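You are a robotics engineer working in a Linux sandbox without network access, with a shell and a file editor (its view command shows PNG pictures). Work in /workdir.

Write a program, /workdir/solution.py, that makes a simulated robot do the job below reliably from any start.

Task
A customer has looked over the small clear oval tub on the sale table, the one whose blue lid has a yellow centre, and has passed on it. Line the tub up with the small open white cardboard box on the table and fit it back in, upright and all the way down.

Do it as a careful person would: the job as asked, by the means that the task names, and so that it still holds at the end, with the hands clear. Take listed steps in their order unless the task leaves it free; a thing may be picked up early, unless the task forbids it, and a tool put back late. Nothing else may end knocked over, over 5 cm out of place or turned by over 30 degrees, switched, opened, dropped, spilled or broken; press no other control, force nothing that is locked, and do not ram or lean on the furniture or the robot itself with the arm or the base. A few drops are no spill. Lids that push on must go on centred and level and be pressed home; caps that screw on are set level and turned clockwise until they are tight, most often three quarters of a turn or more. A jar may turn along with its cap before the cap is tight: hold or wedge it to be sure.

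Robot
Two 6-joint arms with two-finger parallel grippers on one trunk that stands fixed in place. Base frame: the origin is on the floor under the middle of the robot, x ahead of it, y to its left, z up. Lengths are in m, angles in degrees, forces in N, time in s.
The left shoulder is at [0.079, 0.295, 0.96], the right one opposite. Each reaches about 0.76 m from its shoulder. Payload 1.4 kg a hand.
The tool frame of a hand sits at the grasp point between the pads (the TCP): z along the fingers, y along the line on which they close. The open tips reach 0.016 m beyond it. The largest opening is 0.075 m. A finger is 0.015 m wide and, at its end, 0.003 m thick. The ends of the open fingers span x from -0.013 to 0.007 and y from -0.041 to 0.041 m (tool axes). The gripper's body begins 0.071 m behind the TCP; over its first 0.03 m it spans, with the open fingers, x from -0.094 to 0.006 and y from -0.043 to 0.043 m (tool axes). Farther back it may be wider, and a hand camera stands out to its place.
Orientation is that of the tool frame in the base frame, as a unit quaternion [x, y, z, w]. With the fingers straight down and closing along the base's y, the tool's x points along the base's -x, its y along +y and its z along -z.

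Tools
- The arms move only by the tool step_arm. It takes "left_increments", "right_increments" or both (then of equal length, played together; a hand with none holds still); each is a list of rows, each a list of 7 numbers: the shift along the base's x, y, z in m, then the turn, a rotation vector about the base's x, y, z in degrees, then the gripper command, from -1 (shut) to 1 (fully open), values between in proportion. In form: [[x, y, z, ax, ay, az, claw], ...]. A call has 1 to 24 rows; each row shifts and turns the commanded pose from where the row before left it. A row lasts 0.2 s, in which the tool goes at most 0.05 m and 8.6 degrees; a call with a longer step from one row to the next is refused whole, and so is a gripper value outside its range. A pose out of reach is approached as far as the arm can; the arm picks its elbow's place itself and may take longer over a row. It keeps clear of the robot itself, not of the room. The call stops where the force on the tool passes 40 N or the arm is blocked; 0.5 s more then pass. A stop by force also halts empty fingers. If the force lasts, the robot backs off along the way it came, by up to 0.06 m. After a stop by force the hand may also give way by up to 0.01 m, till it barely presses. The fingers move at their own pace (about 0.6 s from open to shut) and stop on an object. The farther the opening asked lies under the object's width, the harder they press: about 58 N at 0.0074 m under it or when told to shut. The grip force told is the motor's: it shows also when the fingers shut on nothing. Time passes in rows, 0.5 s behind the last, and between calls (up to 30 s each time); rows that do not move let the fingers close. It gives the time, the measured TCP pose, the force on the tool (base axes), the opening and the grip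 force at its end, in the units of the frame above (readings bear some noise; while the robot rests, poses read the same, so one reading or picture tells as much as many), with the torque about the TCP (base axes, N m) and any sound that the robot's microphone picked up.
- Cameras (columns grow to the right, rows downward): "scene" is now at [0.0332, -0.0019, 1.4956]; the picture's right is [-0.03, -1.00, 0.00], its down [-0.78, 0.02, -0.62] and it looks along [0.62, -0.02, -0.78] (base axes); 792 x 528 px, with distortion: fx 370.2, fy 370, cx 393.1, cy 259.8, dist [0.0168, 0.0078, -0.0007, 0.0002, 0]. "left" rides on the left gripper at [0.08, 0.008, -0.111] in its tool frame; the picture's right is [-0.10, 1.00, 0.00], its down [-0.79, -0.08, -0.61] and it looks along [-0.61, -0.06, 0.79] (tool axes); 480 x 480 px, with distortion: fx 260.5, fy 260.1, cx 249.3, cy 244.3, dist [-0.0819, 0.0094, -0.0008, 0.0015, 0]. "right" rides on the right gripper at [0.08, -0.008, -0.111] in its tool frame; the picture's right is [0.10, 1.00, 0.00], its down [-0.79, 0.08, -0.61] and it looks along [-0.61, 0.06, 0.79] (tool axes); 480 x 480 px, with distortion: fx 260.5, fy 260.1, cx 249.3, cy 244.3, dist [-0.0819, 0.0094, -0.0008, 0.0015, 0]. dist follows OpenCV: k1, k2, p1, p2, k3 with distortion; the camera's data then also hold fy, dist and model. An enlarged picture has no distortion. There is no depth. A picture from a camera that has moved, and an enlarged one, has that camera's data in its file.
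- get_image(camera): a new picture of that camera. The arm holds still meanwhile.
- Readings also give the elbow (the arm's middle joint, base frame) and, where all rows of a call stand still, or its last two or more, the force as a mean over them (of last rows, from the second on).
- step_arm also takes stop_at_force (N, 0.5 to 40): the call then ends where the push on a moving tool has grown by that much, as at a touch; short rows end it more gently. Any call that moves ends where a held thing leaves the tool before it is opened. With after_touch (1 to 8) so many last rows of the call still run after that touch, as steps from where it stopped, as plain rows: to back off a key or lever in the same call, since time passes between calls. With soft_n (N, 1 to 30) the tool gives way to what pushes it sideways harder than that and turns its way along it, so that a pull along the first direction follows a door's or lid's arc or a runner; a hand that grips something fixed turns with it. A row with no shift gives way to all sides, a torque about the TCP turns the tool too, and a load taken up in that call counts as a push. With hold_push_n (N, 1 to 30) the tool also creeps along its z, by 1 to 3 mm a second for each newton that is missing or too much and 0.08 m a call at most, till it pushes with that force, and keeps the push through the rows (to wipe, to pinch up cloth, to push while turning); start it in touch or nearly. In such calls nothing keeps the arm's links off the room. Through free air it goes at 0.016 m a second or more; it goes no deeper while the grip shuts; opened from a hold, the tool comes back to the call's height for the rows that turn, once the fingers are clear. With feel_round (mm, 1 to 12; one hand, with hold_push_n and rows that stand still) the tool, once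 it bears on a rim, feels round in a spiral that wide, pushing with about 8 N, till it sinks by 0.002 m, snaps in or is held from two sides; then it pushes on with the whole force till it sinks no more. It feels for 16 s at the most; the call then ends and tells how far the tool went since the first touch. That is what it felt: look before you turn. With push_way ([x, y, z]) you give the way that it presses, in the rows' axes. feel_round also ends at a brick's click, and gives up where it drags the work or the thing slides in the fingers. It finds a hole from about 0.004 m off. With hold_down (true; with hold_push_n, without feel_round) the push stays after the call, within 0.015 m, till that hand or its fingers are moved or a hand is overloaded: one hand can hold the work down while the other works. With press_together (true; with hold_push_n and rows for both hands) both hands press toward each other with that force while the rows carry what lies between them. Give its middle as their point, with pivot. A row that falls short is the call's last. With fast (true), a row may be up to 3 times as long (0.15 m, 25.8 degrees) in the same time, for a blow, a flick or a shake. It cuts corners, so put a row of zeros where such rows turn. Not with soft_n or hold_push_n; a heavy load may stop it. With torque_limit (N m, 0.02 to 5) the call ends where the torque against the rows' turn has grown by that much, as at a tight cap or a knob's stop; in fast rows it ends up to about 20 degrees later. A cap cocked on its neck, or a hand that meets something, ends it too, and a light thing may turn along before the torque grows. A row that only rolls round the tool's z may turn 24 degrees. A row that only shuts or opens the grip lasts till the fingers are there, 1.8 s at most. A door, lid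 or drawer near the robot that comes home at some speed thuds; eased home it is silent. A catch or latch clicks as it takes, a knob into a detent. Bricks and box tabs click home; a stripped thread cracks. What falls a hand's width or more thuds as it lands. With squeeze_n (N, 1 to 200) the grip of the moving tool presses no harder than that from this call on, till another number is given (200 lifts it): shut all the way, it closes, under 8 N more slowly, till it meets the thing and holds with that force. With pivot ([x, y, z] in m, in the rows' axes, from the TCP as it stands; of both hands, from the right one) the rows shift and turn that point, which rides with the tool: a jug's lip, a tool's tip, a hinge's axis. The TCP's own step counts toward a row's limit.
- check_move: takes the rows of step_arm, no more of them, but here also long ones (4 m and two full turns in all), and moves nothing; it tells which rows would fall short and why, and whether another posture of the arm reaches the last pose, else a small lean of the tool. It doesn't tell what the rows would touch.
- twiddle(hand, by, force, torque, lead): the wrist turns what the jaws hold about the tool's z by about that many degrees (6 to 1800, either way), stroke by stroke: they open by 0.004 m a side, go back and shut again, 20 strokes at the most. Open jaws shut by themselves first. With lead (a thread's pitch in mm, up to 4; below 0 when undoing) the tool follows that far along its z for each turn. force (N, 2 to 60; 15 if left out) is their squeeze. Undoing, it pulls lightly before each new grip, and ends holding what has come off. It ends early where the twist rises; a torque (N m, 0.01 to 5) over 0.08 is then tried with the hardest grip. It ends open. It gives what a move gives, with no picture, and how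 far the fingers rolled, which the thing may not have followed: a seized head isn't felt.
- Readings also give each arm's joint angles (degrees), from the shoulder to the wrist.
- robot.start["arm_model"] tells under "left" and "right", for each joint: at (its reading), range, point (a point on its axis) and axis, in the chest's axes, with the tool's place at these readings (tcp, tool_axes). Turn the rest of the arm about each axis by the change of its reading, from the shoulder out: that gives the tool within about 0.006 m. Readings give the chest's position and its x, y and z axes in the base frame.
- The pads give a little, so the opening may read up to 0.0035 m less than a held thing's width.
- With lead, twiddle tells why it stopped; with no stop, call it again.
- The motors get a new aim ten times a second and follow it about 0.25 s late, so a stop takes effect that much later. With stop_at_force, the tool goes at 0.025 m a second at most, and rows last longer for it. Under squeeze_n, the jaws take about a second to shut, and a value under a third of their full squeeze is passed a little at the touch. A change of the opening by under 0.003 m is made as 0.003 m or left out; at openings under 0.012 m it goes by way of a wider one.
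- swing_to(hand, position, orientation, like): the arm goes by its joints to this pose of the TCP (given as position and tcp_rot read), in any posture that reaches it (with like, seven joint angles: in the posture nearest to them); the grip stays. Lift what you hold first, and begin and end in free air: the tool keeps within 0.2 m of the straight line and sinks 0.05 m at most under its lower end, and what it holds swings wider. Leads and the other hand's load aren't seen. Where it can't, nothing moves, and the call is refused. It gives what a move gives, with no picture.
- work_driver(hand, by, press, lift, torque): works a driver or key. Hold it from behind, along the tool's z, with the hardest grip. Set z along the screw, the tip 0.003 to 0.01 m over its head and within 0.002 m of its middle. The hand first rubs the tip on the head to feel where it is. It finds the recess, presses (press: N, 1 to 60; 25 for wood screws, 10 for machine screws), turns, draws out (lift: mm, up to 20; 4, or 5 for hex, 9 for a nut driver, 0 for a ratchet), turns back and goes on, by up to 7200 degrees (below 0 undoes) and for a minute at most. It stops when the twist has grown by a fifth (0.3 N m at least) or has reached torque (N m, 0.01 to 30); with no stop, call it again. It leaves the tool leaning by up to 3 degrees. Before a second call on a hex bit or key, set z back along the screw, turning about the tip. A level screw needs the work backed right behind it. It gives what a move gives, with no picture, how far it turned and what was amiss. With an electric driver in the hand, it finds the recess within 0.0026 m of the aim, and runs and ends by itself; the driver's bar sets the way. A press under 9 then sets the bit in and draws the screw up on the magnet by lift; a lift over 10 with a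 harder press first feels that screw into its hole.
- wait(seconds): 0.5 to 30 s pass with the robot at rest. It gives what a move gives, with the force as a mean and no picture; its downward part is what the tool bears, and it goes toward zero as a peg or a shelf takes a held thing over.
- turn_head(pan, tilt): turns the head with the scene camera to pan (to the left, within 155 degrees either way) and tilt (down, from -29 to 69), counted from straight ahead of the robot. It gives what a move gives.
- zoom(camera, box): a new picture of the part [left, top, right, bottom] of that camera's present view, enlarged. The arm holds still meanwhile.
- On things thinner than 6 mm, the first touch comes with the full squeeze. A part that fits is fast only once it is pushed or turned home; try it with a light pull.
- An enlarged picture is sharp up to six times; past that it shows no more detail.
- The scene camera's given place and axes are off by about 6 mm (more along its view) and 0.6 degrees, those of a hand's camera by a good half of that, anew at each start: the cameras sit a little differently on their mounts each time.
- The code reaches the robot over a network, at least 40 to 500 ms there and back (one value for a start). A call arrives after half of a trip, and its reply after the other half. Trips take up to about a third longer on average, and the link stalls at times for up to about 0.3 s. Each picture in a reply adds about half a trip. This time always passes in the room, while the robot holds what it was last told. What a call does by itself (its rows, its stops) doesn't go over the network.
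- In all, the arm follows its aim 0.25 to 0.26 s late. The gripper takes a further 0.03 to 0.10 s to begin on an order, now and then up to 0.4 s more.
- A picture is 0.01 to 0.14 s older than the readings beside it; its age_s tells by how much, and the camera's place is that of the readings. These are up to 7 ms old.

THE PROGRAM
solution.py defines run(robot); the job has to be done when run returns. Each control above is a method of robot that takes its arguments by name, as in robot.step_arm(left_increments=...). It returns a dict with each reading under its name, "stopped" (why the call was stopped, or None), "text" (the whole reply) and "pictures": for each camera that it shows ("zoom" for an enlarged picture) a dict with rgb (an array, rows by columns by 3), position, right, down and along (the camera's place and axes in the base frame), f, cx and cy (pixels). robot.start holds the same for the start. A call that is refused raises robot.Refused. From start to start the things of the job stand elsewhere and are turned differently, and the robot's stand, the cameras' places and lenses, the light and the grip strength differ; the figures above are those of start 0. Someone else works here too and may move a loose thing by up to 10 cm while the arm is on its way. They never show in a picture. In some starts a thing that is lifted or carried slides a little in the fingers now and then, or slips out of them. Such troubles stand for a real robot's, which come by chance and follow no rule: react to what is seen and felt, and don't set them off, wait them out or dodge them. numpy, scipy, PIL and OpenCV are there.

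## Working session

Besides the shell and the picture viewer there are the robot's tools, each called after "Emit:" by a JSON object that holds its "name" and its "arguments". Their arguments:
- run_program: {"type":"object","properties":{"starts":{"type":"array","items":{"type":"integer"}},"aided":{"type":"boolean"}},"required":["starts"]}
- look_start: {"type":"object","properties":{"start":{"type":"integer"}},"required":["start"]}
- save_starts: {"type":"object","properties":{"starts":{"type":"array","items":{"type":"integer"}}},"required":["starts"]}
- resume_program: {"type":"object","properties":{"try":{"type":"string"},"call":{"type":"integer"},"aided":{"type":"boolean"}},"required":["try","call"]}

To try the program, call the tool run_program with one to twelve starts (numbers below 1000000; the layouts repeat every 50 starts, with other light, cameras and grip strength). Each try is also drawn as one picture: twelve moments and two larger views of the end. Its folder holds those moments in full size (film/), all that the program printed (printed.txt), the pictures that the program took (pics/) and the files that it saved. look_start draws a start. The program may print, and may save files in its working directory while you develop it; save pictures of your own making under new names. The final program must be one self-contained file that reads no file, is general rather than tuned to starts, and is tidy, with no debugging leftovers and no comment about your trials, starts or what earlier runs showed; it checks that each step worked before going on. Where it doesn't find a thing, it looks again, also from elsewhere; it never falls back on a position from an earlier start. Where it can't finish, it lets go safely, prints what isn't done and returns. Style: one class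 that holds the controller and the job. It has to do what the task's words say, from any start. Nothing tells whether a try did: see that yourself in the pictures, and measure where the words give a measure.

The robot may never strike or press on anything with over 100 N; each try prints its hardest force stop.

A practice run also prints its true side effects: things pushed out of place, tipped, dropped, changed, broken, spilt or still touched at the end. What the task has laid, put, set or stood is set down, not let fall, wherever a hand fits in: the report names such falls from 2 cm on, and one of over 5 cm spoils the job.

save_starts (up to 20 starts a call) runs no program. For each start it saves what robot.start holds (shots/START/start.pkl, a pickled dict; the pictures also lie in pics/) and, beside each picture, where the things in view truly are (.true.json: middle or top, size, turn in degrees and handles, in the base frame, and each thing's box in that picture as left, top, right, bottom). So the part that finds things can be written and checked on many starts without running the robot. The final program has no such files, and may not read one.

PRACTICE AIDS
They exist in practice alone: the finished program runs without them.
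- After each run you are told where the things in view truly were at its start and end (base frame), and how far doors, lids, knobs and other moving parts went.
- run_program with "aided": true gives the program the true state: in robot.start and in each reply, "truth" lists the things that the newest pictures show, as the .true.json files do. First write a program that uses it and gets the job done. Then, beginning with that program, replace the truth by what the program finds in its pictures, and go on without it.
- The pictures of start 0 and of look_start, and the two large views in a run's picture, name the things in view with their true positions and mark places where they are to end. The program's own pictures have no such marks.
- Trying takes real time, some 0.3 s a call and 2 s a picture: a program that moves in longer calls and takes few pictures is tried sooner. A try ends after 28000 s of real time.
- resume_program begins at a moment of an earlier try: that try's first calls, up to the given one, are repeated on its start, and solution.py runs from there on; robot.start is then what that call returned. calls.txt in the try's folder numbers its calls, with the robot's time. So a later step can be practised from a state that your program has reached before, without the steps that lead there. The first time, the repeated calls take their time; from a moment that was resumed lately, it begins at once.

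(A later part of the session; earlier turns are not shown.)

View /workdir/v/a.png

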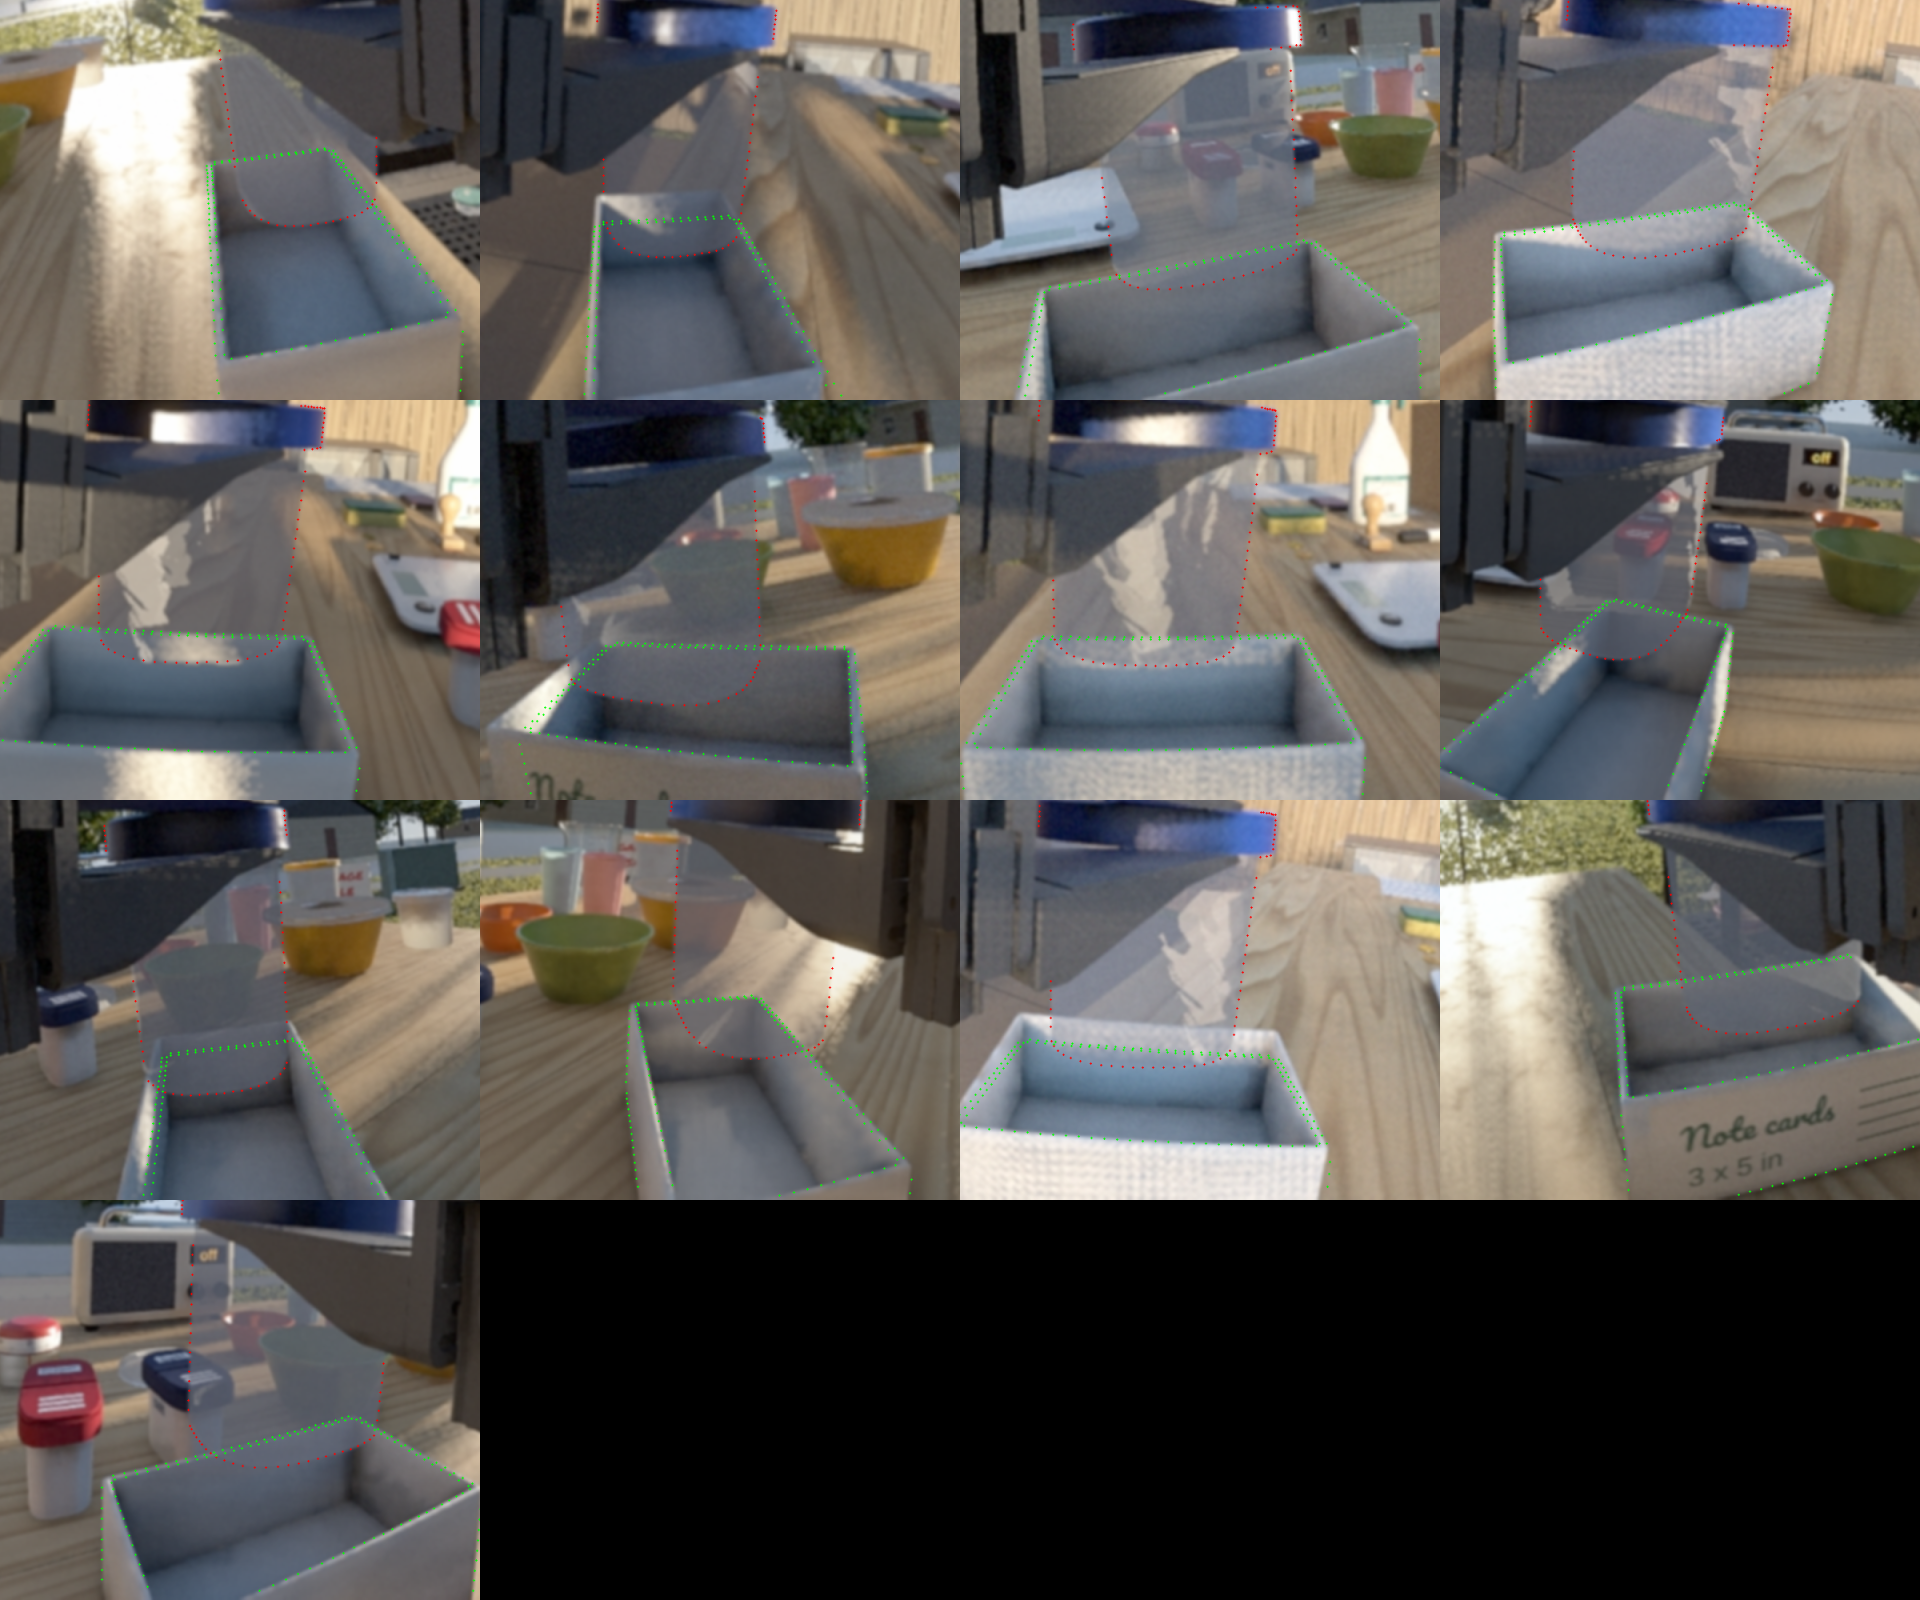

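```bash
cd /workdir && ls && cat src/a_geom.py
```

```text
aik.py
base.py
dev.py
fitlid0.py
kin.py
ls.py
mk.sh
mont.py
old
pics
reach.py
replay.py
runs
shots
solution.py
src
start0
t1.py
t10.py
t11.py
t12.py
t13.py
t2.py
t3.py
t4.py
t5.py
t6.py
t7.py
t8.py
t9.py
v
vis.py
"""Fit the clear oval tub, upright and lined up, into the small white cardboard box.

The lid is wider than the open fingers, so the hand lies on its side and pinches the lid's
overhanging rim from above and below, which it can do from any direction. The scene camera
finds the things; the working hand's own camera measures them, which also takes out the
difference between the hand's read and true pose.
"""
from itertools import product
from types import SimpleNamespace

import cv2
import numpy as np
from scipy.spatial.transform import Rotation

UP = np.array([0.0, 0.0, 1.0])
HANDS = {"left": 1, "right": -1}

# The things, in metres. Sizes are half-lengths along the long, short and upright axes.
# The tub's frame lies in the middle of its lid, the box's in the middle of the box.
TABLE_Z = 0.80
LID = np.array([0.0495, 0.038, 0.008])
LID_DISC = 0.0176
LID_RISE = 0.096
TUB_TOP, TUB_FOOT = (0.044, 0.034), (0.0415, 0.0315)
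BOX = np.array([0.075, 0.0425, 0.0275])
BOX_WALL, BOX_FLOOR = 0.003, 0.004

# The gripper, in its tool frame. A finger's y counts outward from its pad.
FINGER_EDGE = np.array([[-0.004, 0.0, 0.015], [-0.042, 0.0, -0.018]])
FINGER = np.array([[0.007, 0, 0.017], [0.007, 0.004, 0.017], [-0.004, 0, 0.016],
                   [-0.01, 0.021, -0.027], [-0.01, 0.031, -0.048], [-0.015, 0, -0.06],
                   [-0.08, 0, -0.052], [-0.08, 0.031, -0.06]])
PALM = np.array([[x, y, z] for x, z in ((-0.01, -0.06), (-0.094, -0.06), (-0.01, -0.1), (-0.094, -0.1))
                 for y in (-0.047, 0.047)])
WRIST = np.array(list(product((-0.012, -0.076), (-0.03, 0.03), (-0.1, -0.26))))
MOUNT_SHIFTS = np.arange(-0.012, 0.012, 0.0002)


# ---------------------------------------------------------------- geometry

def unit(a):
    return a / (np.linalg.norm(a, axis=-1, keepdims=True) + 1e-12)


def ramp(x, zero, one):
    return np.clip((x - zero) / (one - zero), 0, 1)


def wrap(angle, period=180):
    return (angle + period / 2) % period - period / 2


def frame(place=(0, 0, 0), axes=np.eye(3)):
    pose = np.eye(4)
    pose[:3, :3], pose[:3, 3] = axes, place
    return pose


def about_z(angle):
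    c, s = np.cos(np.radians(angle)), np.sin(np.radians(angle))
    return np.array([[c, -s, 0], [s, c, 0], [0, 0, 1]])


def where(pose):
    return pose[:3, 3]


def yaw_of(pose):
    return np.degrees(np.arctan2(pose[1, 0], pose[0, 0]))


def lean_of(pose):
    return np.degrees(np.arccos(np.clip(pose[2, 2], -1, 1)))


def within(pose, points):
    """Points given in a frame, in that frame's parent."""
    return points @ pose[:3, :3].T + pose[:3, 3]


def stepped(pose, shift, turn=(0, 0, 0)):
    """The pose shifted, and turned by a rotation vector in degrees, along the base's axes."""
    return frame(where(pose) + shift, Rotation.from_rotvec(turn, degrees=True).as_matrix() @ pose[:3, :3])


def step_between(a, b):
    return where(b) - where(a), Rotation.from_matrix(b[:3, :3] @ a[:3, :3].T).as_rotvec(degrees=True)


def between(a, b, share):
    shift, turn = step_between(a, b)
    return stepped(a, share * shift, share * turn)


def oval(a, b, power=2.9, n=64):
    """Points, tangents and outward normals of a rounded oval."""
    t = np.linspace(0, 2 * np.pi, n, endpoint=False)
    r = (abs(np.cos(t)) ** power + abs(np.sin(t)) ** power) ** (-1 / power)
    ring = np.c_[a * r * np.cos(t), b * r * np.sin(t), 0 * t]
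    tangent = unit(np.roll(ring, -1, 0) - np.roll(ring, 1, 0))
    return ring, tangent, np.cross(tangent, UP)


def reach_slack(hand, pose):
    """How far a pose lies inside the arm's reach, in m; a joint's degree counts 2 mm."""
    upper, fore, wrist = 0.264, 0.2522, 0.0706
    x, y, z = pose[:3, :3].T
    d = where(pose) - 0.1665 * z - 0.0439 * x - [0.06, 0.3 * HANDS[hand], 0.96]
    ahead = unit(d * [1, 1, 0])
    pitch = np.arctan2(-z[2], z @ ahead)
    r, h = d @ ahead - 0.02 - wrist * np.cos(pitch), d[2] + wrist * np.sin(pitch)
    span = np.hypot(r, h)
    if span >= upper + fore or span < 0.05:
        return min(upper + fore - span, span - 0.05)
    rise = np.arctan2(h, r) + np.arccos((upper**2 + span**2 - fore**2) / (2 * upper * span))
    elbow = np.arccos((span**2 - upper**2 - fore**2) / (2 * upper * fore)) + 0.24
    swivel = np.cos(pitch) * UP + np.sin(pitch) * ahead
    joints = np.degrees([elbow, pitch + rise - elbow, np.arcsin(z[1] * ahead[0] - z[0] * ahead[1]),
                         np.arctan2(y @ swivel, -x @ swivel)])
    return min(upper + fore - span, 0.002 * ([175, 88, 88, 118] - abs(joints)).min())


# The way the fingers' long slanted edges face, in the tool frame.
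EDGE_FACING = unit(np.cross([0, 1, 0], FINGER_EDGE[1] - FINGER_EDGE[0]))


def rim_grip(roll, bearing):
    """The tool's pose in the tub's frame, with the lower finger's edge against the wall.

    `roll` (1 or -1) tells which finger is the upper one; the edge faces along `bearing`.
    """
    facing = about_z(bearing)[:, 0]
    axes = (np.array([facing, roll * UP, np.cross(facing, roll * UP)]).T
            @ np.array([EDGE_FACING, [0, 1, 0], np.cross(EDGE_FACING, [0, 1, 0])]))
    wall = oval(*TUB_TOP, n=360)[0]
    return frame(wall[np.argmin(wall @ facing)] - axes @ (0.6 * FINGER_EDGE[0] + 0.4 * FINGER_EDGE[1]), axes)


def backed(tool, back, up=0.0):
    """The tool drawn back from the rim and raised."""
    return stepped(tool, up * UP - back * tool[:3, :3] @ EDGE_FACING)


def hand_parts(opening):
    """Corner points of the two fingers, the palm and the wrist, in the tool frame."""
    return [(FINGER + [0, opening / 2, 0]) * [1, side, 1] for side in (1, -1)] + [PALM, WRIST]
```

```bash
cd /workdir && cat src/b_vis.py
```

```text
# ---------------------------------------------------------------- pictures

def make_view(picture):
    f = picture["f"]
    axes = np.array([picture["right"], picture["down"], picture["along"]]).T
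    return SimpleNamespace(
        pose=frame(picture["position"], Rotation.from_matrix(axes).as_matrix()),
        f=f, dist=np.array(picture.get("dist", np.zeros(5)), float),
        K=np.array([[f, 0, picture["cx"]], [0, picture.get("fy", f), picture["cy"]], [0, 0, 1]]),
        rgb=cv2.GaussianBlur(picture["rgb"].astype(np.float32), (0, 0), 0.8),
        size=np.array(picture["rgb"].shape[1::-1]),
        hidden=np.zeros(picture["rgb"].shape[:2], np.float32))


def project(view, points):
    d = (points - where(view.pose)) @ view.pose[:3, :3]
    z = np.maximum(d[..., 2], 1e-3)
    x, y = d[..., 0] / z, d[..., 1] / z
    k1, k2, p1, p2, _ = view.dist
    r = np.minimum(x * x + y * y, 3)
    gain = 1 + k1 * r + k2 * r * r
    xy = np.stack([x * gain + 2 * p1 * x * y + p2 * (r + 2 * x * x),
                   y * gain + 2 * p2 * x * y + p1 * (r + 2 * y * y)], -1)
    return xy * np.diag(view.K)[:2] + view.K[:2, 2]


def ray(view, uv):
    xy = cv2.undistortPoints(np.array(uv, float).reshape(1, 1, 2), view.K, view.dist)[0, 0]
    return unit(view.pose[:3, :3] @ [*xy, 1])


def at_height(view, pose, z):
    """The pose slid along the line of sight to a known height."""
    sight = where(pose) - where(view.pose)
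    return stepped(pose, sight * (z - pose[2, 3]) / sight[2])


def sample(image, uv):
    grid = uv.reshape(-1, uv.shape[-2], 2).astype(np.float32)
    out = cv2.remap(image, grid, None, cv2.INTER_LINEAR, borderMode=cv2.BORDER_REPLICATE)
    return out.reshape(uv.shape[:-1] + image.shape[2:])


def shows(view, uv):
    return (uv > 2).all(-1) & (uv < view.size - 3).all(-1) & (sample(view.hidden, uv) < 0.5)


def hide(view, points, margin=2):
    """Mark the convex outline of these points as covering what lies behind it."""
    hull = cv2.convexHull(np.clip(project(view, points), -2000, 3000).astype(np.int32))
    cv2.fillConvexPoly(view.hidden, hull, 1)
    cv2.polylines(view.hidden, [hull], True, 1, 2 * margin)


def blueness(c):
    return np.log((c[..., 2] + 6) / (c[..., :2].max(-1) + 6))


def yellowness(c):
    return np.log((c[..., :2].min(-1) + 6) / (c[..., 2] + 6))


def warmth(c):
    return np.log((c[..., 0] + 6) / (c[..., 2] + 6))


def lightness(c):
    return np.log(c.sum(-1) + 18)


def finger_evidence(view, tool, opening):
    """Edge strength along both fingers' slanted edges for each sideways mount shift."""
    line = np.linspace(*FINGER_EDGE, 24)[5:]
    rows = []
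    for side in (1, -1):
        points = line + (side * opening / 2 + MOUNT_SHIFTS)[:, None, None] * [0, 1, 0]
        a, b = (lightness(sample(view.rgb, project(view, within(tool, points + [0, d, 0]))))
                for d in (-0.0005, 0.0005))
        rows.append(abs(np.clip(a - b, -0.3, 0.3).mean(1)))
    return np.array(rows)


def mount_shift(evidence):
    """How far sideways the fingers appear from where the camera's given place puts them."""
    gap = MOUNT_SHIFTS[:, None] - MOUNT_SHIFTS
    score = (evidence[0][:, None] + evidence[1]) * (abs(gap - 0.003) < 0.005)
    return MOUNT_SHIFTS[list(np.unravel_index(score.argmax(), score.shape))].mean()


# ---------------------------------------------------------------- searching the table

CELL = 0.004
GROUND = np.stack(np.meshgrid(np.arange(0.3, 0.95, CELL), np.arange(-0.6, 0.6, CELL)), -1)
PATCH = np.stack(np.meshgrid(*[np.arange(-26, 27) * CELL] * 2), -1)


def from_above(view, z):
    """The picture's colours laid out on the level z, and where the picture has any."""
    uv = project(view, np.dstack([GROUND, np.full(GROUND.shape[:2], z)]))
    return sample(view.rgb, uv), shows(view, uv)


def mean_over(values, patch):
    return cv2.filter2D(values.astype(np.float32), -1, patch / patch.sum(), borderType=cv2.BORDER_CONSTANT)


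def peaks(score, least, count):
    """The cells of the highest hills of a score map, at least 6 cm apart."""
    score, found = score.copy(), []
    while len(found) < count and score.max() > least:
        found.append(np.unravel_index(score.argmax(), score.shape))
        score[np.linalg.norm(GROUND - GROUND[found[-1]], axis=-1) < 0.06] = 0
    return found


def lid_guesses(view):
    """Places where a yellow spot lies in a blue ring."""
    colours, seen = from_above(view, TABLE_Z + LID_RISE + LID[2])
    radius = np.linalg.norm(PATCH, axis=-1)
    spot = mean_over(ramp(yellowness(colours), 0.1, 0.5) * seen, radius < 0.013)
    ring = mean_over(ramp(blueness(colours), 0.15, 0.4) * seen, abs(radius - 0.028) < 0.006)
    return [frame([*GROUND[cell], TABLE_Z + LID_RISE]) for cell in peaks(spot * ring, 0.4, 2)]


def box_guesses(view):
    """Poses where a grey rectangle of the box's size lies on the warm wood."""
    colours, seen = from_above(view, TABLE_Z + 2 * BOX[2])
    wood = np.percentile(warmth(colours)[seen], 60)
    grey = ramp(wood - warmth(colours), 0.2, 0.45) * ramp(blueness(colours), 0.4, 0.3) * seen
    yaws, scores = range(0, 180, 10), []
    for yaw in yaws:
        beyond = (abs(PATCH @ about_z(yaw)[:2, :2]) - BOX[:2]).max(-1)
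        scores.append(mean_over(grey, beyond < 0) - mean_over(grey, abs(beyond - 0.009) < 0.006))
    best = np.argmax(scores, 0)
    return [frame([*GROUND[cell], TABLE_Z + BOX[2]], about_z(yaws[best[cell]]))
            for cell in peaks(np.max(scores, 0), 0.25, 4)]


# ---------------------------------------------------------------- outline models
# A shape gives its edges as seen from an eye in its own frame (points, tangents, outward
# hints, kinds) and rates how well the colours inside and outside an edge suit its kind.

def join_edges(parts):
    columns = [np.concatenate([np.broadcast_to(part[i], part[0].shape) for part in parts])
               for i in range(3)]
    return (*columns, np.concatenate([np.full(len(part[0]), part[3]) for part in parts]))


def drum_edges(eye, top, foot, kinds, count):
    """The outline of an upright oval drum; `top` and `foot` are (half-sizes, height)."""
    (high, tangent, normal), low = oval(*top[0]), oval(*foot[0])[0] + foot[1] * UP
    high = high + top[1] * UP
    facing = (np.cross(tangent, unit(high - low)) * unit(eye - low)).sum(1)
    near = facing > 0.1
    far = facing < -0.1 if eye[2] > top[1] else near
    parts = [(low[near], tangent[near], -UP, kinds[0])]
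    for i in np.nonzero(facing * np.roll(facing, -1) < 0)[0]:
        j = (i + 1) % len(low)
        a, b = (ring[i] + (ring[j] - ring[i]) * facing[i] / (facing[i] - facing[j]) for ring in (low, high))
        parts.append((np.linspace(a, b, count + 2)[1:-1], unit(b - a), normal[i], kinds[1]))
    return parts, (high[far], tangent[far], UP, kinds[0])


def lid_parts(eye):
    parts, top = drum_edges(eye, (LID[:2], LID[2]), (LID[:2], -LID[2]), ("outline", "side"), 7)
    parts.append(top)
    if unit(eye)[2] > 0.2:
        ring, tangent, normal = oval(LID_DISC, LID_DISC, 2, 24)
        parts.append((ring + LID[2] * UP, tangent, normal, "disc"))
    return parts


def lid_edges(eye):
    return join_edges(lid_parts(eye))


def tub_edges(eye):
    wall = drum_edges(eye, (TUB_TOP, -0.015), (TUB_FOOT, -LID_RISE), ("veil", "veil"), 18)[0]
    return join_edges(lid_parts(eye) + wall)


def tub_match(inner, outer, kind):
    change = np.linalg.norm(np.log((inner + 10) / (outer + 10)), axis=-1)
    blue = ramp(blueness(inner) - blueness(outer), 0.05, 0.3) * ramp(blueness(inner), 0.05, 0.25)
    disc = ramp(yellowness(inner) - yellowness(outer), 0.1, 0.5) * ramp(yellowness(inner), -0.1, 0.1)
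    greyer = ramp(abs(warmth(outer) + 0.15) - abs(warmth(inner) + 0.15), 0.02, 0.12)
    return np.select([kind == "disc", kind == "side", kind == "veil"],
                     [disc, np.maximum(blue, 0.6 * ramp(change, 0.1, 0.5)),
                      np.maximum(greyer, 0.4 * ramp(change, 0.05, 0.25))], blue)


def box_edges(eye):
    sides = np.array([[1.0, 0, 0], [0, 1, 0], [-1, 0, 0], [0, -1, 0]])
    front = sides @ eye > abs(sides) @ BOX
    top = BOX[2] * UP
    parts = []
    for i, out in enumerate(sides):
        along = sides[(i + 1) % 4]
        depth, length = abs(out) @ BOX, abs(along) @ BOX
        line = np.arange(0.005 - length, length - 0.004, 0.005)[:, None] * along + depth * out
        if front[i]:
            parts += [(line - top, along, -UP, "outline"),
                      (line - BOX_WALL * out + top, along, -out, "near rim")]
        else:
            parts += [(line + top, along, out, "outline"),
                      (line - BOX_WALL * out + top, along, -out, "far rim")]
        if front[i] != front[(i + 1) % 4]:
            corner = depth * out + length * along + np.linspace(-0.023, 0.023, 10)[:, None] * UP
            parts.append((corner, UP, along if front[i] else out, "outline"))
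    return join_edges(parts)


def box_match(inner, outer, kind):
    outline = ramp(warmth(outer) - warmth(inner), 0.03, 0.25) * ramp(warmth(inner), 0.6, 0.4)
    rim = (ramp(lightness(inner) - lightness(outer), 0.02, 0.2)
           * ramp(np.maximum(warmth(inner), warmth(outer)), 0.5, 0.3))
    return np.where(kind == "outline", outline, rim * np.where(kind == "near rim", 1, 0.6))


LID_SHAPE = SimpleNamespace(edges=lid_edges, match=tub_match)
TUB_SHAPE = SimpleNamespace(edges=tub_edges, match=tub_match)
BOX_SHAPE = SimpleNamespace(edges=box_edges, match=box_match)


def outline_in(view, shape, pose):
    """The shape's edge points in space, their pixels, outward pixel normals and kinds."""
    points, tangents, hints, kind = shape.edges(where(np.linalg.inv(pose) @ view.pose))
    uv = project(view, within(pose, points))
    normal = unit((project(view, within(pose, points + 1e-3 * tangents)) - uv)[:, ::-1] * [1, -1])
    outward = project(view, within(pose, points + 1e-3 * hints)) - uv
    return within(pose, points), uv, normal * np.sign((outward * normal).sum(1))[:, None], kind


def seek(view, shape, pose, span):
    """Slide and scale the outline over the picture; gives the pose that suits it best."""
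    _, uv, normal, kind = outline_in(view, shape, pose)
    distance = np.linalg.norm(where(pose) - where(view.pose))
    scale, middle = view.f / distance, project(view, where(pose))
    gap = max(2.0, 0.003 * scale) * normal
    steps = np.arange(-span, span, 0.002) * scale
    shifts = np.stack(np.meshgrid(steps, steps), -1).reshape(-1, 1, 2)
    found = []
    for nearer in (-0.018, 0, 0.018):
        at = middle + (uv - middle) * distance / (distance - nearer) + shifts
        seen = shows(view, at)
        match = shape.match(sample(view.rgb, at - gap), sample(view.rgb, at + gap), kind)
        score = (match * seen).sum(1) / (seen.sum(1) + 0.25 * len(uv))
        found.append((score.max(), nearer, *(middle + shifts[score.argmax(), 0])))
    _, nearer, *pixel = max(found)
    return frame(where(view.pose) + ray(view, pixel) * (distance - nearer), pose[:3, :3])


def align(view, shape, start, shift=0.02, turn=3.0, first=0.005):
    """Pull the outline onto the picture's edges, within a leeway of `shift` and `turn`.

    Gives the pose and the share of the visible outline that found an edge.
    """
    pose = start
    prior = 1 / np.r_[shift * np.ones(3), np.radians(turn) * np.ones(3)] ** 2
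    scale = view.f / np.linalg.norm(where(pose) - where(view.pose))
    for width in np.geomspace(first, 0.0005, 7):
        sigma = max(1.0, width * scale)
        points, uv, normal, kind = outline_in(view, shape, pose)
        steps = np.arange(-4 * sigma - 2, 4 * sigma + 2.1, 0.5)
        line, across = uv[:, None] + steps[:, None] * normal[:, None], normal[:, None]
        gap = max(1.3, 0.001 * scale) * across
        slope = np.linalg.norm(sample(view.rgb, line + 0.6 * across)
                               - sample(view.rgb, line - 0.6 * across), axis=2)
        crest = (slope >= np.roll(slope, 1, 1)) & (slope >= np.roll(slope, -1, 1))
        match = shape.match(sample(view.rgb, line - gap), sample(view.rgb, line + gap), kind[:, None])
        match = match * crest * ramp(slope, 1, 8) * shows(view, line)
        seen = shows(view, uv)
        motions = [*np.eye(3), *(np.cross(axis, points - where(pose)) for axis in np.eye(3))]
        J = np.stack([((project(view, points + 1e-4 * m) - uv) * normal).sum(1) / 1e-4
                      for m in motions], 1)
        moved, turned = step_between(start, pose)
        drift, x = np.r_[moved, np.radians(turned)], np.zeros(6)
        for _ in range(6):
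            pull = match * np.exp(-0.5 * ((steps - (J @ x)[:, None]) / sigma) ** 2)
            mass = pull.sum(1)
            weight = seen * mass / (mass + 0.2) / (2 * sigma**2)
            x = np.linalg.solve(J.T @ (J * weight[:, None]) + np.diag(prior),
                                J.T @ (weight * (pull @ steps) / (mass + 1e-9)) - prior * drift)
        pose = stepped(pose, x[:3], np.degrees(x[3:]))
    return pose, (seen * np.minimum(mass / 0.5, 1)).sum() / max(seen.sum(), 0.4 * len(seen))


def best_fit(view, shape, starts, **leeway):
    return max((align(view, shape, start, **leeway) for start in starts), key=lambda fit: fit[1])
```

```bash
cd /workdir && cat src/c_job.py src/z_dev.py dev.py replay.py t13.py
```

```text
# ---------------------------------------------------------------- planning

HOVER = 0.075
STAND_OFF = 0.025
GAPE, PINCH = 0.038, 30


def look_pose(tool):
    """Where the hand's camera sees the lid from above, clear of the fingers."""
    return stepped(backed(tool, 0.02, 0.12), -0.03 * tool[:3, 2])


def seat_in(box, flip):
    """The tub's pose when it stands lined up in the middle of the box."""
    return box @ frame((BOX_FLOOR + LID_RISE - BOX[2]) * UP, about_z(flip))


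def box_gap(tool, box):
    """How far the hand's low parts stay from the box, seen from above."""
    low = np.concatenate([np.linspace([-0.01, 0, z], [-0.094, 0, z], 5) for z in (-0.05, -0.075, -0.1)])
    return (abs(within(np.linalg.inv(box) @ tool, low)[:, :2]) - BOX[:2]).max(1).min()


def rate_carry(hand, pick, put):
    """The least reach to spare on the way from one grip pose to the other."""
    ways = [put, backed(put, STAND_OFF)]
    ways += [stepped(between(pick, put, share), HOVER * UP) for share in np.linspace(0, 1, 6)]
    return min(reach_slack(hand, pose) for pose in ways)


def plan_move(tub, box):
    """Choose the hand, the place on the rim and the way round that leave the most room."""
    plans = []
    for hand, roll, bearing in product(HANDS, (1, -1), range(0, 360, 10)):
        grip = rim_grip(roll, bearing)
        pick = tub @ grip
        slack = min(reach_slack(hand, pose) for pose in (pick, backed(pick, STAND_OFF), look_pose(pick)))
        if slack < 0.005:
            continue
        clear = min(box_gap(backed(pick, back), box) for back in (0, STAND_OFF))
        for flip in (0, 180):
            put = seat_in(box, flip) @ grip
            spare = min(slack, rate_carry(hand, pick, put))
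            beyond = max(within(pose, PALM)[:, 0].max() - (pose @ np.linalg.inv(grip))[0, 3] for pose in (pick, put))
            merit = (min(spare, 0.03) + 0.1 * spare + 0.003 * np.cos(np.radians(4 * bearing))
                     - max(0.02 - clear, 0) - 0.2 * max(beyond - 0.02, 0))
            if spare > 0.005:
                plans.append(SimpleNamespace(hand=hand, grip=grip, flip=flip, merit=merit, info=(roll, bearing, spare, clear, beyond)))
    return max(plans, key=lambda plan: plan.merit, default=None)


# ---------------------------------------------------------------- the job

class TubIntoBox:
    def __init__(self, robot):
        self.robot = robot
        self.now = dict(robot.start)
        self.arms = {}
        for hand in HANDS:
            tool, view = self.read(hand), make_view(robot.start["pictures"][hand])
            self.arms[hand] = SimpleNamespace(
                claw=1.0, twist=np.eye(4), mount=np.linalg.inv(tool) @ view.pose,
                evidence=finger_evidence(view, tool, self.opening(hand)))

    # ------------------------------------------------------------ moving

    def read(self, hand):
        return frame(self.now[hand + "_position"], Rotation.from_quat(self.now[hand + "_tcp_rot"]).as_matrix())

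    def tool(self, hand):
        return self.read(hand) @ self.arms[hand].twist

    def opening(self, hand):
        return self.now[hand + "_grip_width"]

    def step(self, hand, shift, turn, pace=0.03, **options):
        count = int(np.ceil(max(np.linalg.norm(shift) / pace, np.linalg.norm(turn) / (250 * pace), 1)))
        row = [*(np.r_[shift, turn] / count).tolist(), self.arms[hand].claw]
        for done in range(0, count, 24):
            self.now.update(self.robot.step_arm(**{hand + "_increments": [row] * min(24, count - done)}, **options))
            if self.now["stopped"]:
                return False
        return True

    def move(self, hand, goal, pace=0.03):
        return self.step(hand, *step_between(self.tool(hand), goal), pace)

    def settle(self, hand, goal, near=0.001):
        """Trim the pose by the readings, asking for more where friction holds the arm."""
        gain = 1
        for _ in range(10):
            before = self.tool(hand)
            shift, turn = step_between(before, goal)
            if np.linalg.norm(shift) < near and np.linalg.norm(turn) < 700 * near:
                return True
            size = np.linalg.norm(shift)
            if not self.step(hand, shift * max(1, min(gain, 0.005 / size)), turn, 0.005):
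                return False
            gain = 2 * gain if (where(self.tool(hand)) - where(before)) @ shift < 0.3 * size**2 else 1
        return False

    def creep(self, hand, goal, stride=0.012):
        start = self.tool(hand)
        count = int(np.ceil(np.linalg.norm(where(goal) - where(start)) / stride))
        return all(self.move(hand, between(start, goal, (i + 1) / count), 0.005) for i in range(count))

    def swing(self, hand, goal):
        read = goal @ np.linalg.inv(self.arms[hand].twist)
        self.now.update(self.robot.swing_to(hand=hand, position=where(read).tolist(),
                                            orientation=Rotation.from_matrix(read[:3, :3]).as_quat().tolist()))

    def set_fingers(self, hand, opening):
        self.arms[hand].claw = opening / 0.0375 - 1
        self.step(hand, np.zeros(3), np.zeros(3), squeeze_n=PINCH)

    def park_pose(self, hand):
        return frame([0.25, 0.45, 1.02] if hand == "left" else [0.27, -0.38, 1.02], np.diag([-1.0, 1, -1]))

    # ------------------------------------------------------------ looking

    def scene_view(self):
        return make_view(self.robot.get_image(camera="scene")["pictures"]["scene"])

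    def close_up(self, scene, point, radius=0.13):
        half = radius * scene.f / np.linalg.norm(point - where(scene.pose)) * scene.size / scene.size[1]
        middle = np.clip(project(scene, point), half, scene.size - half)
        box = np.r_[middle - half, middle + half].round().astype(int).tolist()
        return make_view(self.robot.zoom(camera="scene", box=box)["pictures"]["zoom"])

    def hand_view(self, hand):
        arm, opening = self.arms[hand], self.opening(hand)
        view = make_view(self.robot.get_image(camera=hand)["pictures"][hand])
        read = view.pose @ np.linalg.inv(arm.mount)
        if opening > 0.03:
            arm.evidence += finger_evidence(view, read, opening)
        view.tool = read @ arm.twist
        view.pose = view.tool @ frame([0, -mount_shift(arm.evidence), 0]) @ arm.mount
        for part in hand_parts(opening):
            hide(view, within(view.tool, part), 4)
        return view

    def level_by(self, hand, view, thing):
        """Correct the hand's lean by a thing that stands level; gives that thing's pose."""
        true = stepped(view.tool, np.zeros(3), np.degrees(np.cross(thing[:3, 2], UP)))
        self.arms[hand].twist = self.arms[hand].twist @ np.linalg.inv(view.tool) @ true
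        return true @ np.linalg.inv(view.tool) @ thing

    def find_tub(self, scene):
        for guess in lid_guesses(scene):
            view = self.close_up(scene, where(guess))
            starts = [guess @ frame(axes=about_z(yaw)) for yaw in range(0, 180, 30)]
            pose, score = best_fit(view, LID_SHAPE, starts, turn=[0.7, 0.7, 20])
            if score > 0.7:
                return frame(where(at_height(view, pose, TABLE_Z + LID_RISE)), about_z(yaw_of(pose)))

    def find_box(self, scene):
        for guess in box_guesses(scene):
            view = self.close_up(scene, where(guess))
            starts = [seek(view, BOX_SHAPE, guess @ frame(axes=about_z(yaw)), 0.04) for yaw in (-10, 0, 10)]
            pose, score = best_fit(view, BOX_SHAPE, starts, turn=[0.3, 0.3, 10])
            if score > 0.55:
                return frame(where(at_height(view, pose, TABLE_Z + BOX[2])), about_z(yaw_of(pose)))

    # ------------------------------------------------------------ the steps

    def run(self):
        for hand in HANDS:
            self.move(hand, self.park_pose(hand))
        self.now.update(self.robot.turn_head(pan=0, tilt=50))
        scene = self.scene_view()
        tub, box = self.find_tub(scene), self.find_box(scene)
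        plan = plan_move(tub, box)
        say('plan', plan.hand, plan.flip, np.round(plan.info, 3))
        hand, grip = plan.hand, plan.grip
        self.set_fingers(hand, GAPE)
        self.swing(hand, stepped(look_pose(tub @ grip), 0.05 * UP))
        self.hand_view(hand)
        seen = tub
        for _ in range(2):
            self.move(hand, look_pose(seen @ grip))
            view = self.hand_view(hand)
            fit, score = align(view, LID_SHAPE, seek(view, LID_SHAPE, seen, 0.04), turn=6)
            seen = self.level_by(hand, view, fit)
            say('look', score, (where(seen) - where(tub)) * 1e3, yaw_of(seen) - yaw_of(tub), step_between(np.eye(4), self.arms[hand].twist)[1], mount_shift(self.arms[hand].evidence))
        self.move(hand, backed(seen @ grip, STAND_OFF, 0.04))
        self.creep(hand, backed(seen @ grip, STAND_OFF), 0.02)
        self.settle(hand, backed(seen @ grip, STAND_OFF), 0.002)
        view = self.hand_view(hand)
        fit, score = align(view, LID_SHAPE, seen, shift=0.004, turn=1.5, first=0.003)
        say('near', score, (where(fit) - where(seen)) * 1e3, step_between(seen, fit)[1], mount_shift(self.arms[hand].evidence))
        near = fit @ np.r_[(np.linalg.inv(seen) @ np.r_[within(seen @ grip, FINGER_EDGE.mean(0)), 1])[:3], 1]
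        seen[2, 3] = near[2]
        self.creep(hand, backed(seen @ grip, -0.004), 0.01)
        say('crept', (where(self.tool(hand)) - where(backed(seen @ grip, -0.004))) * 1e3)
        self.settle(hand, backed(seen @ grip, -0.004))
        self.hand_view(hand)
        say('in', (where(self.tool(hand)) - where(backed(seen @ grip, -0.004))) * 1e3)
        self.set_fingers(hand, 0)
        self.hand_view(hand)
        say('shut', self.opening(hand))
        low = self.tool(hand)
        self.creep(hand, stepped(low, HOVER * UP), 0.03)
        self.hand_view(hand)
        self.close_up(scene, where(self.tool(hand) @ np.linalg.inv(grip)) - 0.05 * UP)
        say('up', self.opening(hand))
        box = frame(where(box) + where(seen) - where(tub), about_z(yaw_of(box) + yaw_of(seen) - yaw_of(tub)))
        self.move(hand, stepped(seat_in(box, plan.flip) @ grip, HOVER * UP), 0.02)
        for height in (HOVER, 0.062, 0.062, 0.04, 0.02, 0):
            goal = stepped(seat_in(box, plan.flip) @ grip, height * UP)
            self.creep(hand, goal)
            self.settle(hand, goal, 0.0015)
            view = self.hand_view(hand)
            self.close_up(scene, where(box) + 0.05 * UP)
            fit, score = align(view, BOX_SHAPE, seek(view, BOX_SHAPE, box, 0.02 if height == HOVER else 0.006), shift=0.01, turn=1)
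            say('box', height, score, (where(fit) - where(box)) * 1e3, step_between(box, fit)[1])
            if score > 0.4:
                box = self.level_by(hand, view, fit)
        self.set_fingers(hand, 0.034)
        self.hand_view(hand)
        tool = self.tool(hand)
        self.creep(hand, backed(tool, STAND_OFF))
        self.hand_view(hand)
        self.move(hand, backed(tool, STAND_OFF, 0.06))
        self.hand_view(hand)
        self.move(hand, stepped(look_pose(tool), 0.05 * UP))
        self.swing(hand, self.park_pose(hand))
        self.close_up(self.scene_view(), where(box) + 0.03 * UP)
        say('end')


import pickle,sys,traceback
LOG=[];TRUTH={}
np.set_printoptions(suppress=True,linewidth=200,precision=1)
def rel():
    t,l,b=(TRUTH.get(k) for k in('oval tub','oval tub lid','small cardboard tray'))
    if not(t and l and b): return ''
    R=about_z(b['yaw']+90); f=lambda a:((np.array(a['centre'])-b['centre'])@R*1e3).round().astype(int)
    return f"|| tub{f(t)} lid{f(l)} yaw {wrap(t['yaw']-b['yaw']-90):.0f} tilt {t['tilt']} box {b['centre']} {b['yaw']:.0f}"
def say(*a):
    print(f'[{len(LOG)}]',*[round(float(x),4) if isinstance(x,(float,np.floating)) else x for x in a],rel())
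class Spy:
    def __init__(s,r): s.r=r; s.start=r.start; s.Refused=r.Refused; s.keep('start',{},r.start)
    def keep(s,n,k,o):
        TRUTH.update({t['name']:t for t in o.get('truth',[])}); LOG.append((n,k,o))
        if o.get('stopped'): say('STOPPED',n,o['stopped'])
        return o
    def __getattr__(s,n): return lambda **k:s.keep(n,k,getattr(s.r,n)(**k))
def run(robot):
    sys.stdout=open('out.txt','w',buffering=1)
    try: TubIntoBox(Spy(robot)).run()
    except Exception: traceback.print_exc(file=sys.stdout)
    finally: pickle.dump(LOG,open('log.pkl','wb'))
exec(open('/workdir/src/a_geom.py').read()+open('/workdir/src/b_vis.py').read())
import pickle,glob,json,time,sys
from mont import mont
from reach import layout
np.set_printoptions(suppress=True,linewidth=200,precision=3)
def draw(v,items,scale=2,gamma=.7):
    im=(255*(np.clip(v.rgb[...,::-1],0,255)/255.)**gamma).astype(np.uint8); im=cv2.resize(im,None,fx=scale,fy=scale,interpolation=cv2.INTER_CUBIC)
    for sh,T,col in items:
        _,uv,n,k=outline_in(v,sh,T); ok=shows(v,uv)
        for u,o in zip(uv,ok):
            if o: cv2.circle(im,tuple(np.round((u+.5)*scale-.5).astype(int)),1,col,-1)
    return im
def hv(r):
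    v=make_view(r['pic']); v.pose=r['pose']; v.tool=r['tool']
    for part in hand_parts(r['opening']): hide(v,within(v.tool,part),4)
    return v
def upr(im,v): return cv2.rotate(im,cv2.ROTATE_90_COUNTERCLOCKWISE if v.pose[2,0]>0 else cv2.ROTATE_90_CLOCKWISE)
def tp(T,n):
    t=T[n]; return np.array(t['centre']),t['yaw']
import sys,pickle,glob,importlib.util,numpy as np,copy
spec=importlib.util.spec_from_file_location('S','old/sol_010.py'); S=importlib.util.module_from_spec(spec); spec.loader.exec_module(S)
S.say=lambda *a:None
out={}
for d in sorted(glob.glob('runs/01[01]*')):
    L=pickle.load(open(d+'/log.pkl','rb')); T={t['name']:t for t in L[0][2]['truth']}; rec=[]
    class R:
        start=L[0][2]; i=0
        def __getattr__(s,n):
            def f(**k):
                R.i+=1; m,_,o=L[R.i]; assert m==n,(m,n); T.update({t['name']:t for t in o.get('truth',[])}); return o
            return f
    class J(S.TubIntoBox):
        def hand_view(s,h):
            v=super().hand_view(h); l=sys._getframe(1).f_locals
            rec.append(dict(i=R.i,hand=h,pic=L[R.i][2]['pictures'][h],pose=v.pose,tool=v.tool,opening=s.opening(h),truth=dict(T),fresh=[t['name'] for t in L[R.i][2]['truth']],**{k:copy.deepcopy(l.get(k)) for k in('seen','grip','box','height')},mount=s.arms[h].mount))
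            return v
    J(R()).run(); out[int(d.split('start')[1])]=rec
    print(d,len(rec),np.round(rec[0]['mount'][:3,3],4),rec[0]['pic']['f'],np.round(rec[0]['mount'][:3,2],3))
pickle.dump(out,open('v/rec1.pkl','wb'))
from dev import *
np.set_printoptions(precision=1)
D=pickle.load(open('v/rec1.pkl','rb')); ims=[]; E=[]; rng=np.random.default_rng(0)
for s,rec in sorted(D.items()):
    if rec[5]['opening']<.01: continue
    T=rec[3]['seen']
    for k in(3,4,5): v=hv(rec[k]); T,sc=align(v,TUB_SHAPE,T,shift=.005,turn=[1,1,3],first=.004)
    H=np.linalg.inv(v.tool)@T; o=f'{s:2d}'
    for k in(6,7,9,10):
        r=rec[k]; v=hv(r); T,sc=align(v,TUB_SHAPE,v.tool@H,shift=.003,turn=[1.5,1.5,1.5],first=.002)
        if k==6: H=np.linalg.inv(v.tool)@T; continue
        t,y=tp(r['truth'],'oval tub'); l,_=tp(r['truth'],'oval tub lid'); b,by=tp(r['truth'],'small cardboard tray'); Rb=about_z(by+90)
        seed=stepped(r['box'],rng.normal(0,.004,3))
        B,sb=align(v,BOX_SHAPE,seek(v,BOX_SHAPE,seed,.025),shift=.01,turn=2)
        if (where(T)-where(B))@B[:3,0]*0+np.cos(np.radians(yaw_of(B)-by-90))<0: B=B@frame(axes=about_z(180))
        rel=np.linalg.inv(B)@T; e=(within(rel,-.046*UP)-(t-b-[0,0,.0005])@Rb)*1e3; ey=wrap(yaw_of(rel)-y+by+90); E.append([*e,ey])
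        o+=f" | {e} {ey:4.1f} lean {lean_of(rel):.1f}/{r['truth']['oval tub']['tilt']} {sc:.2f} {sb:.2f}"
        if k==7: ims.append(upr(draw(v,[(TUB_SHAPE,T,(0,0,255)),(BOX_SHAPE,B,(0,255,0))]),v)[460:,180:780])
    print(o)
E=np.array(E); print(E.mean(0),E.std(0),np.median(abs(E),0),abs(E).max(0))
mont(ims,4,'v/a.png',.8)
```

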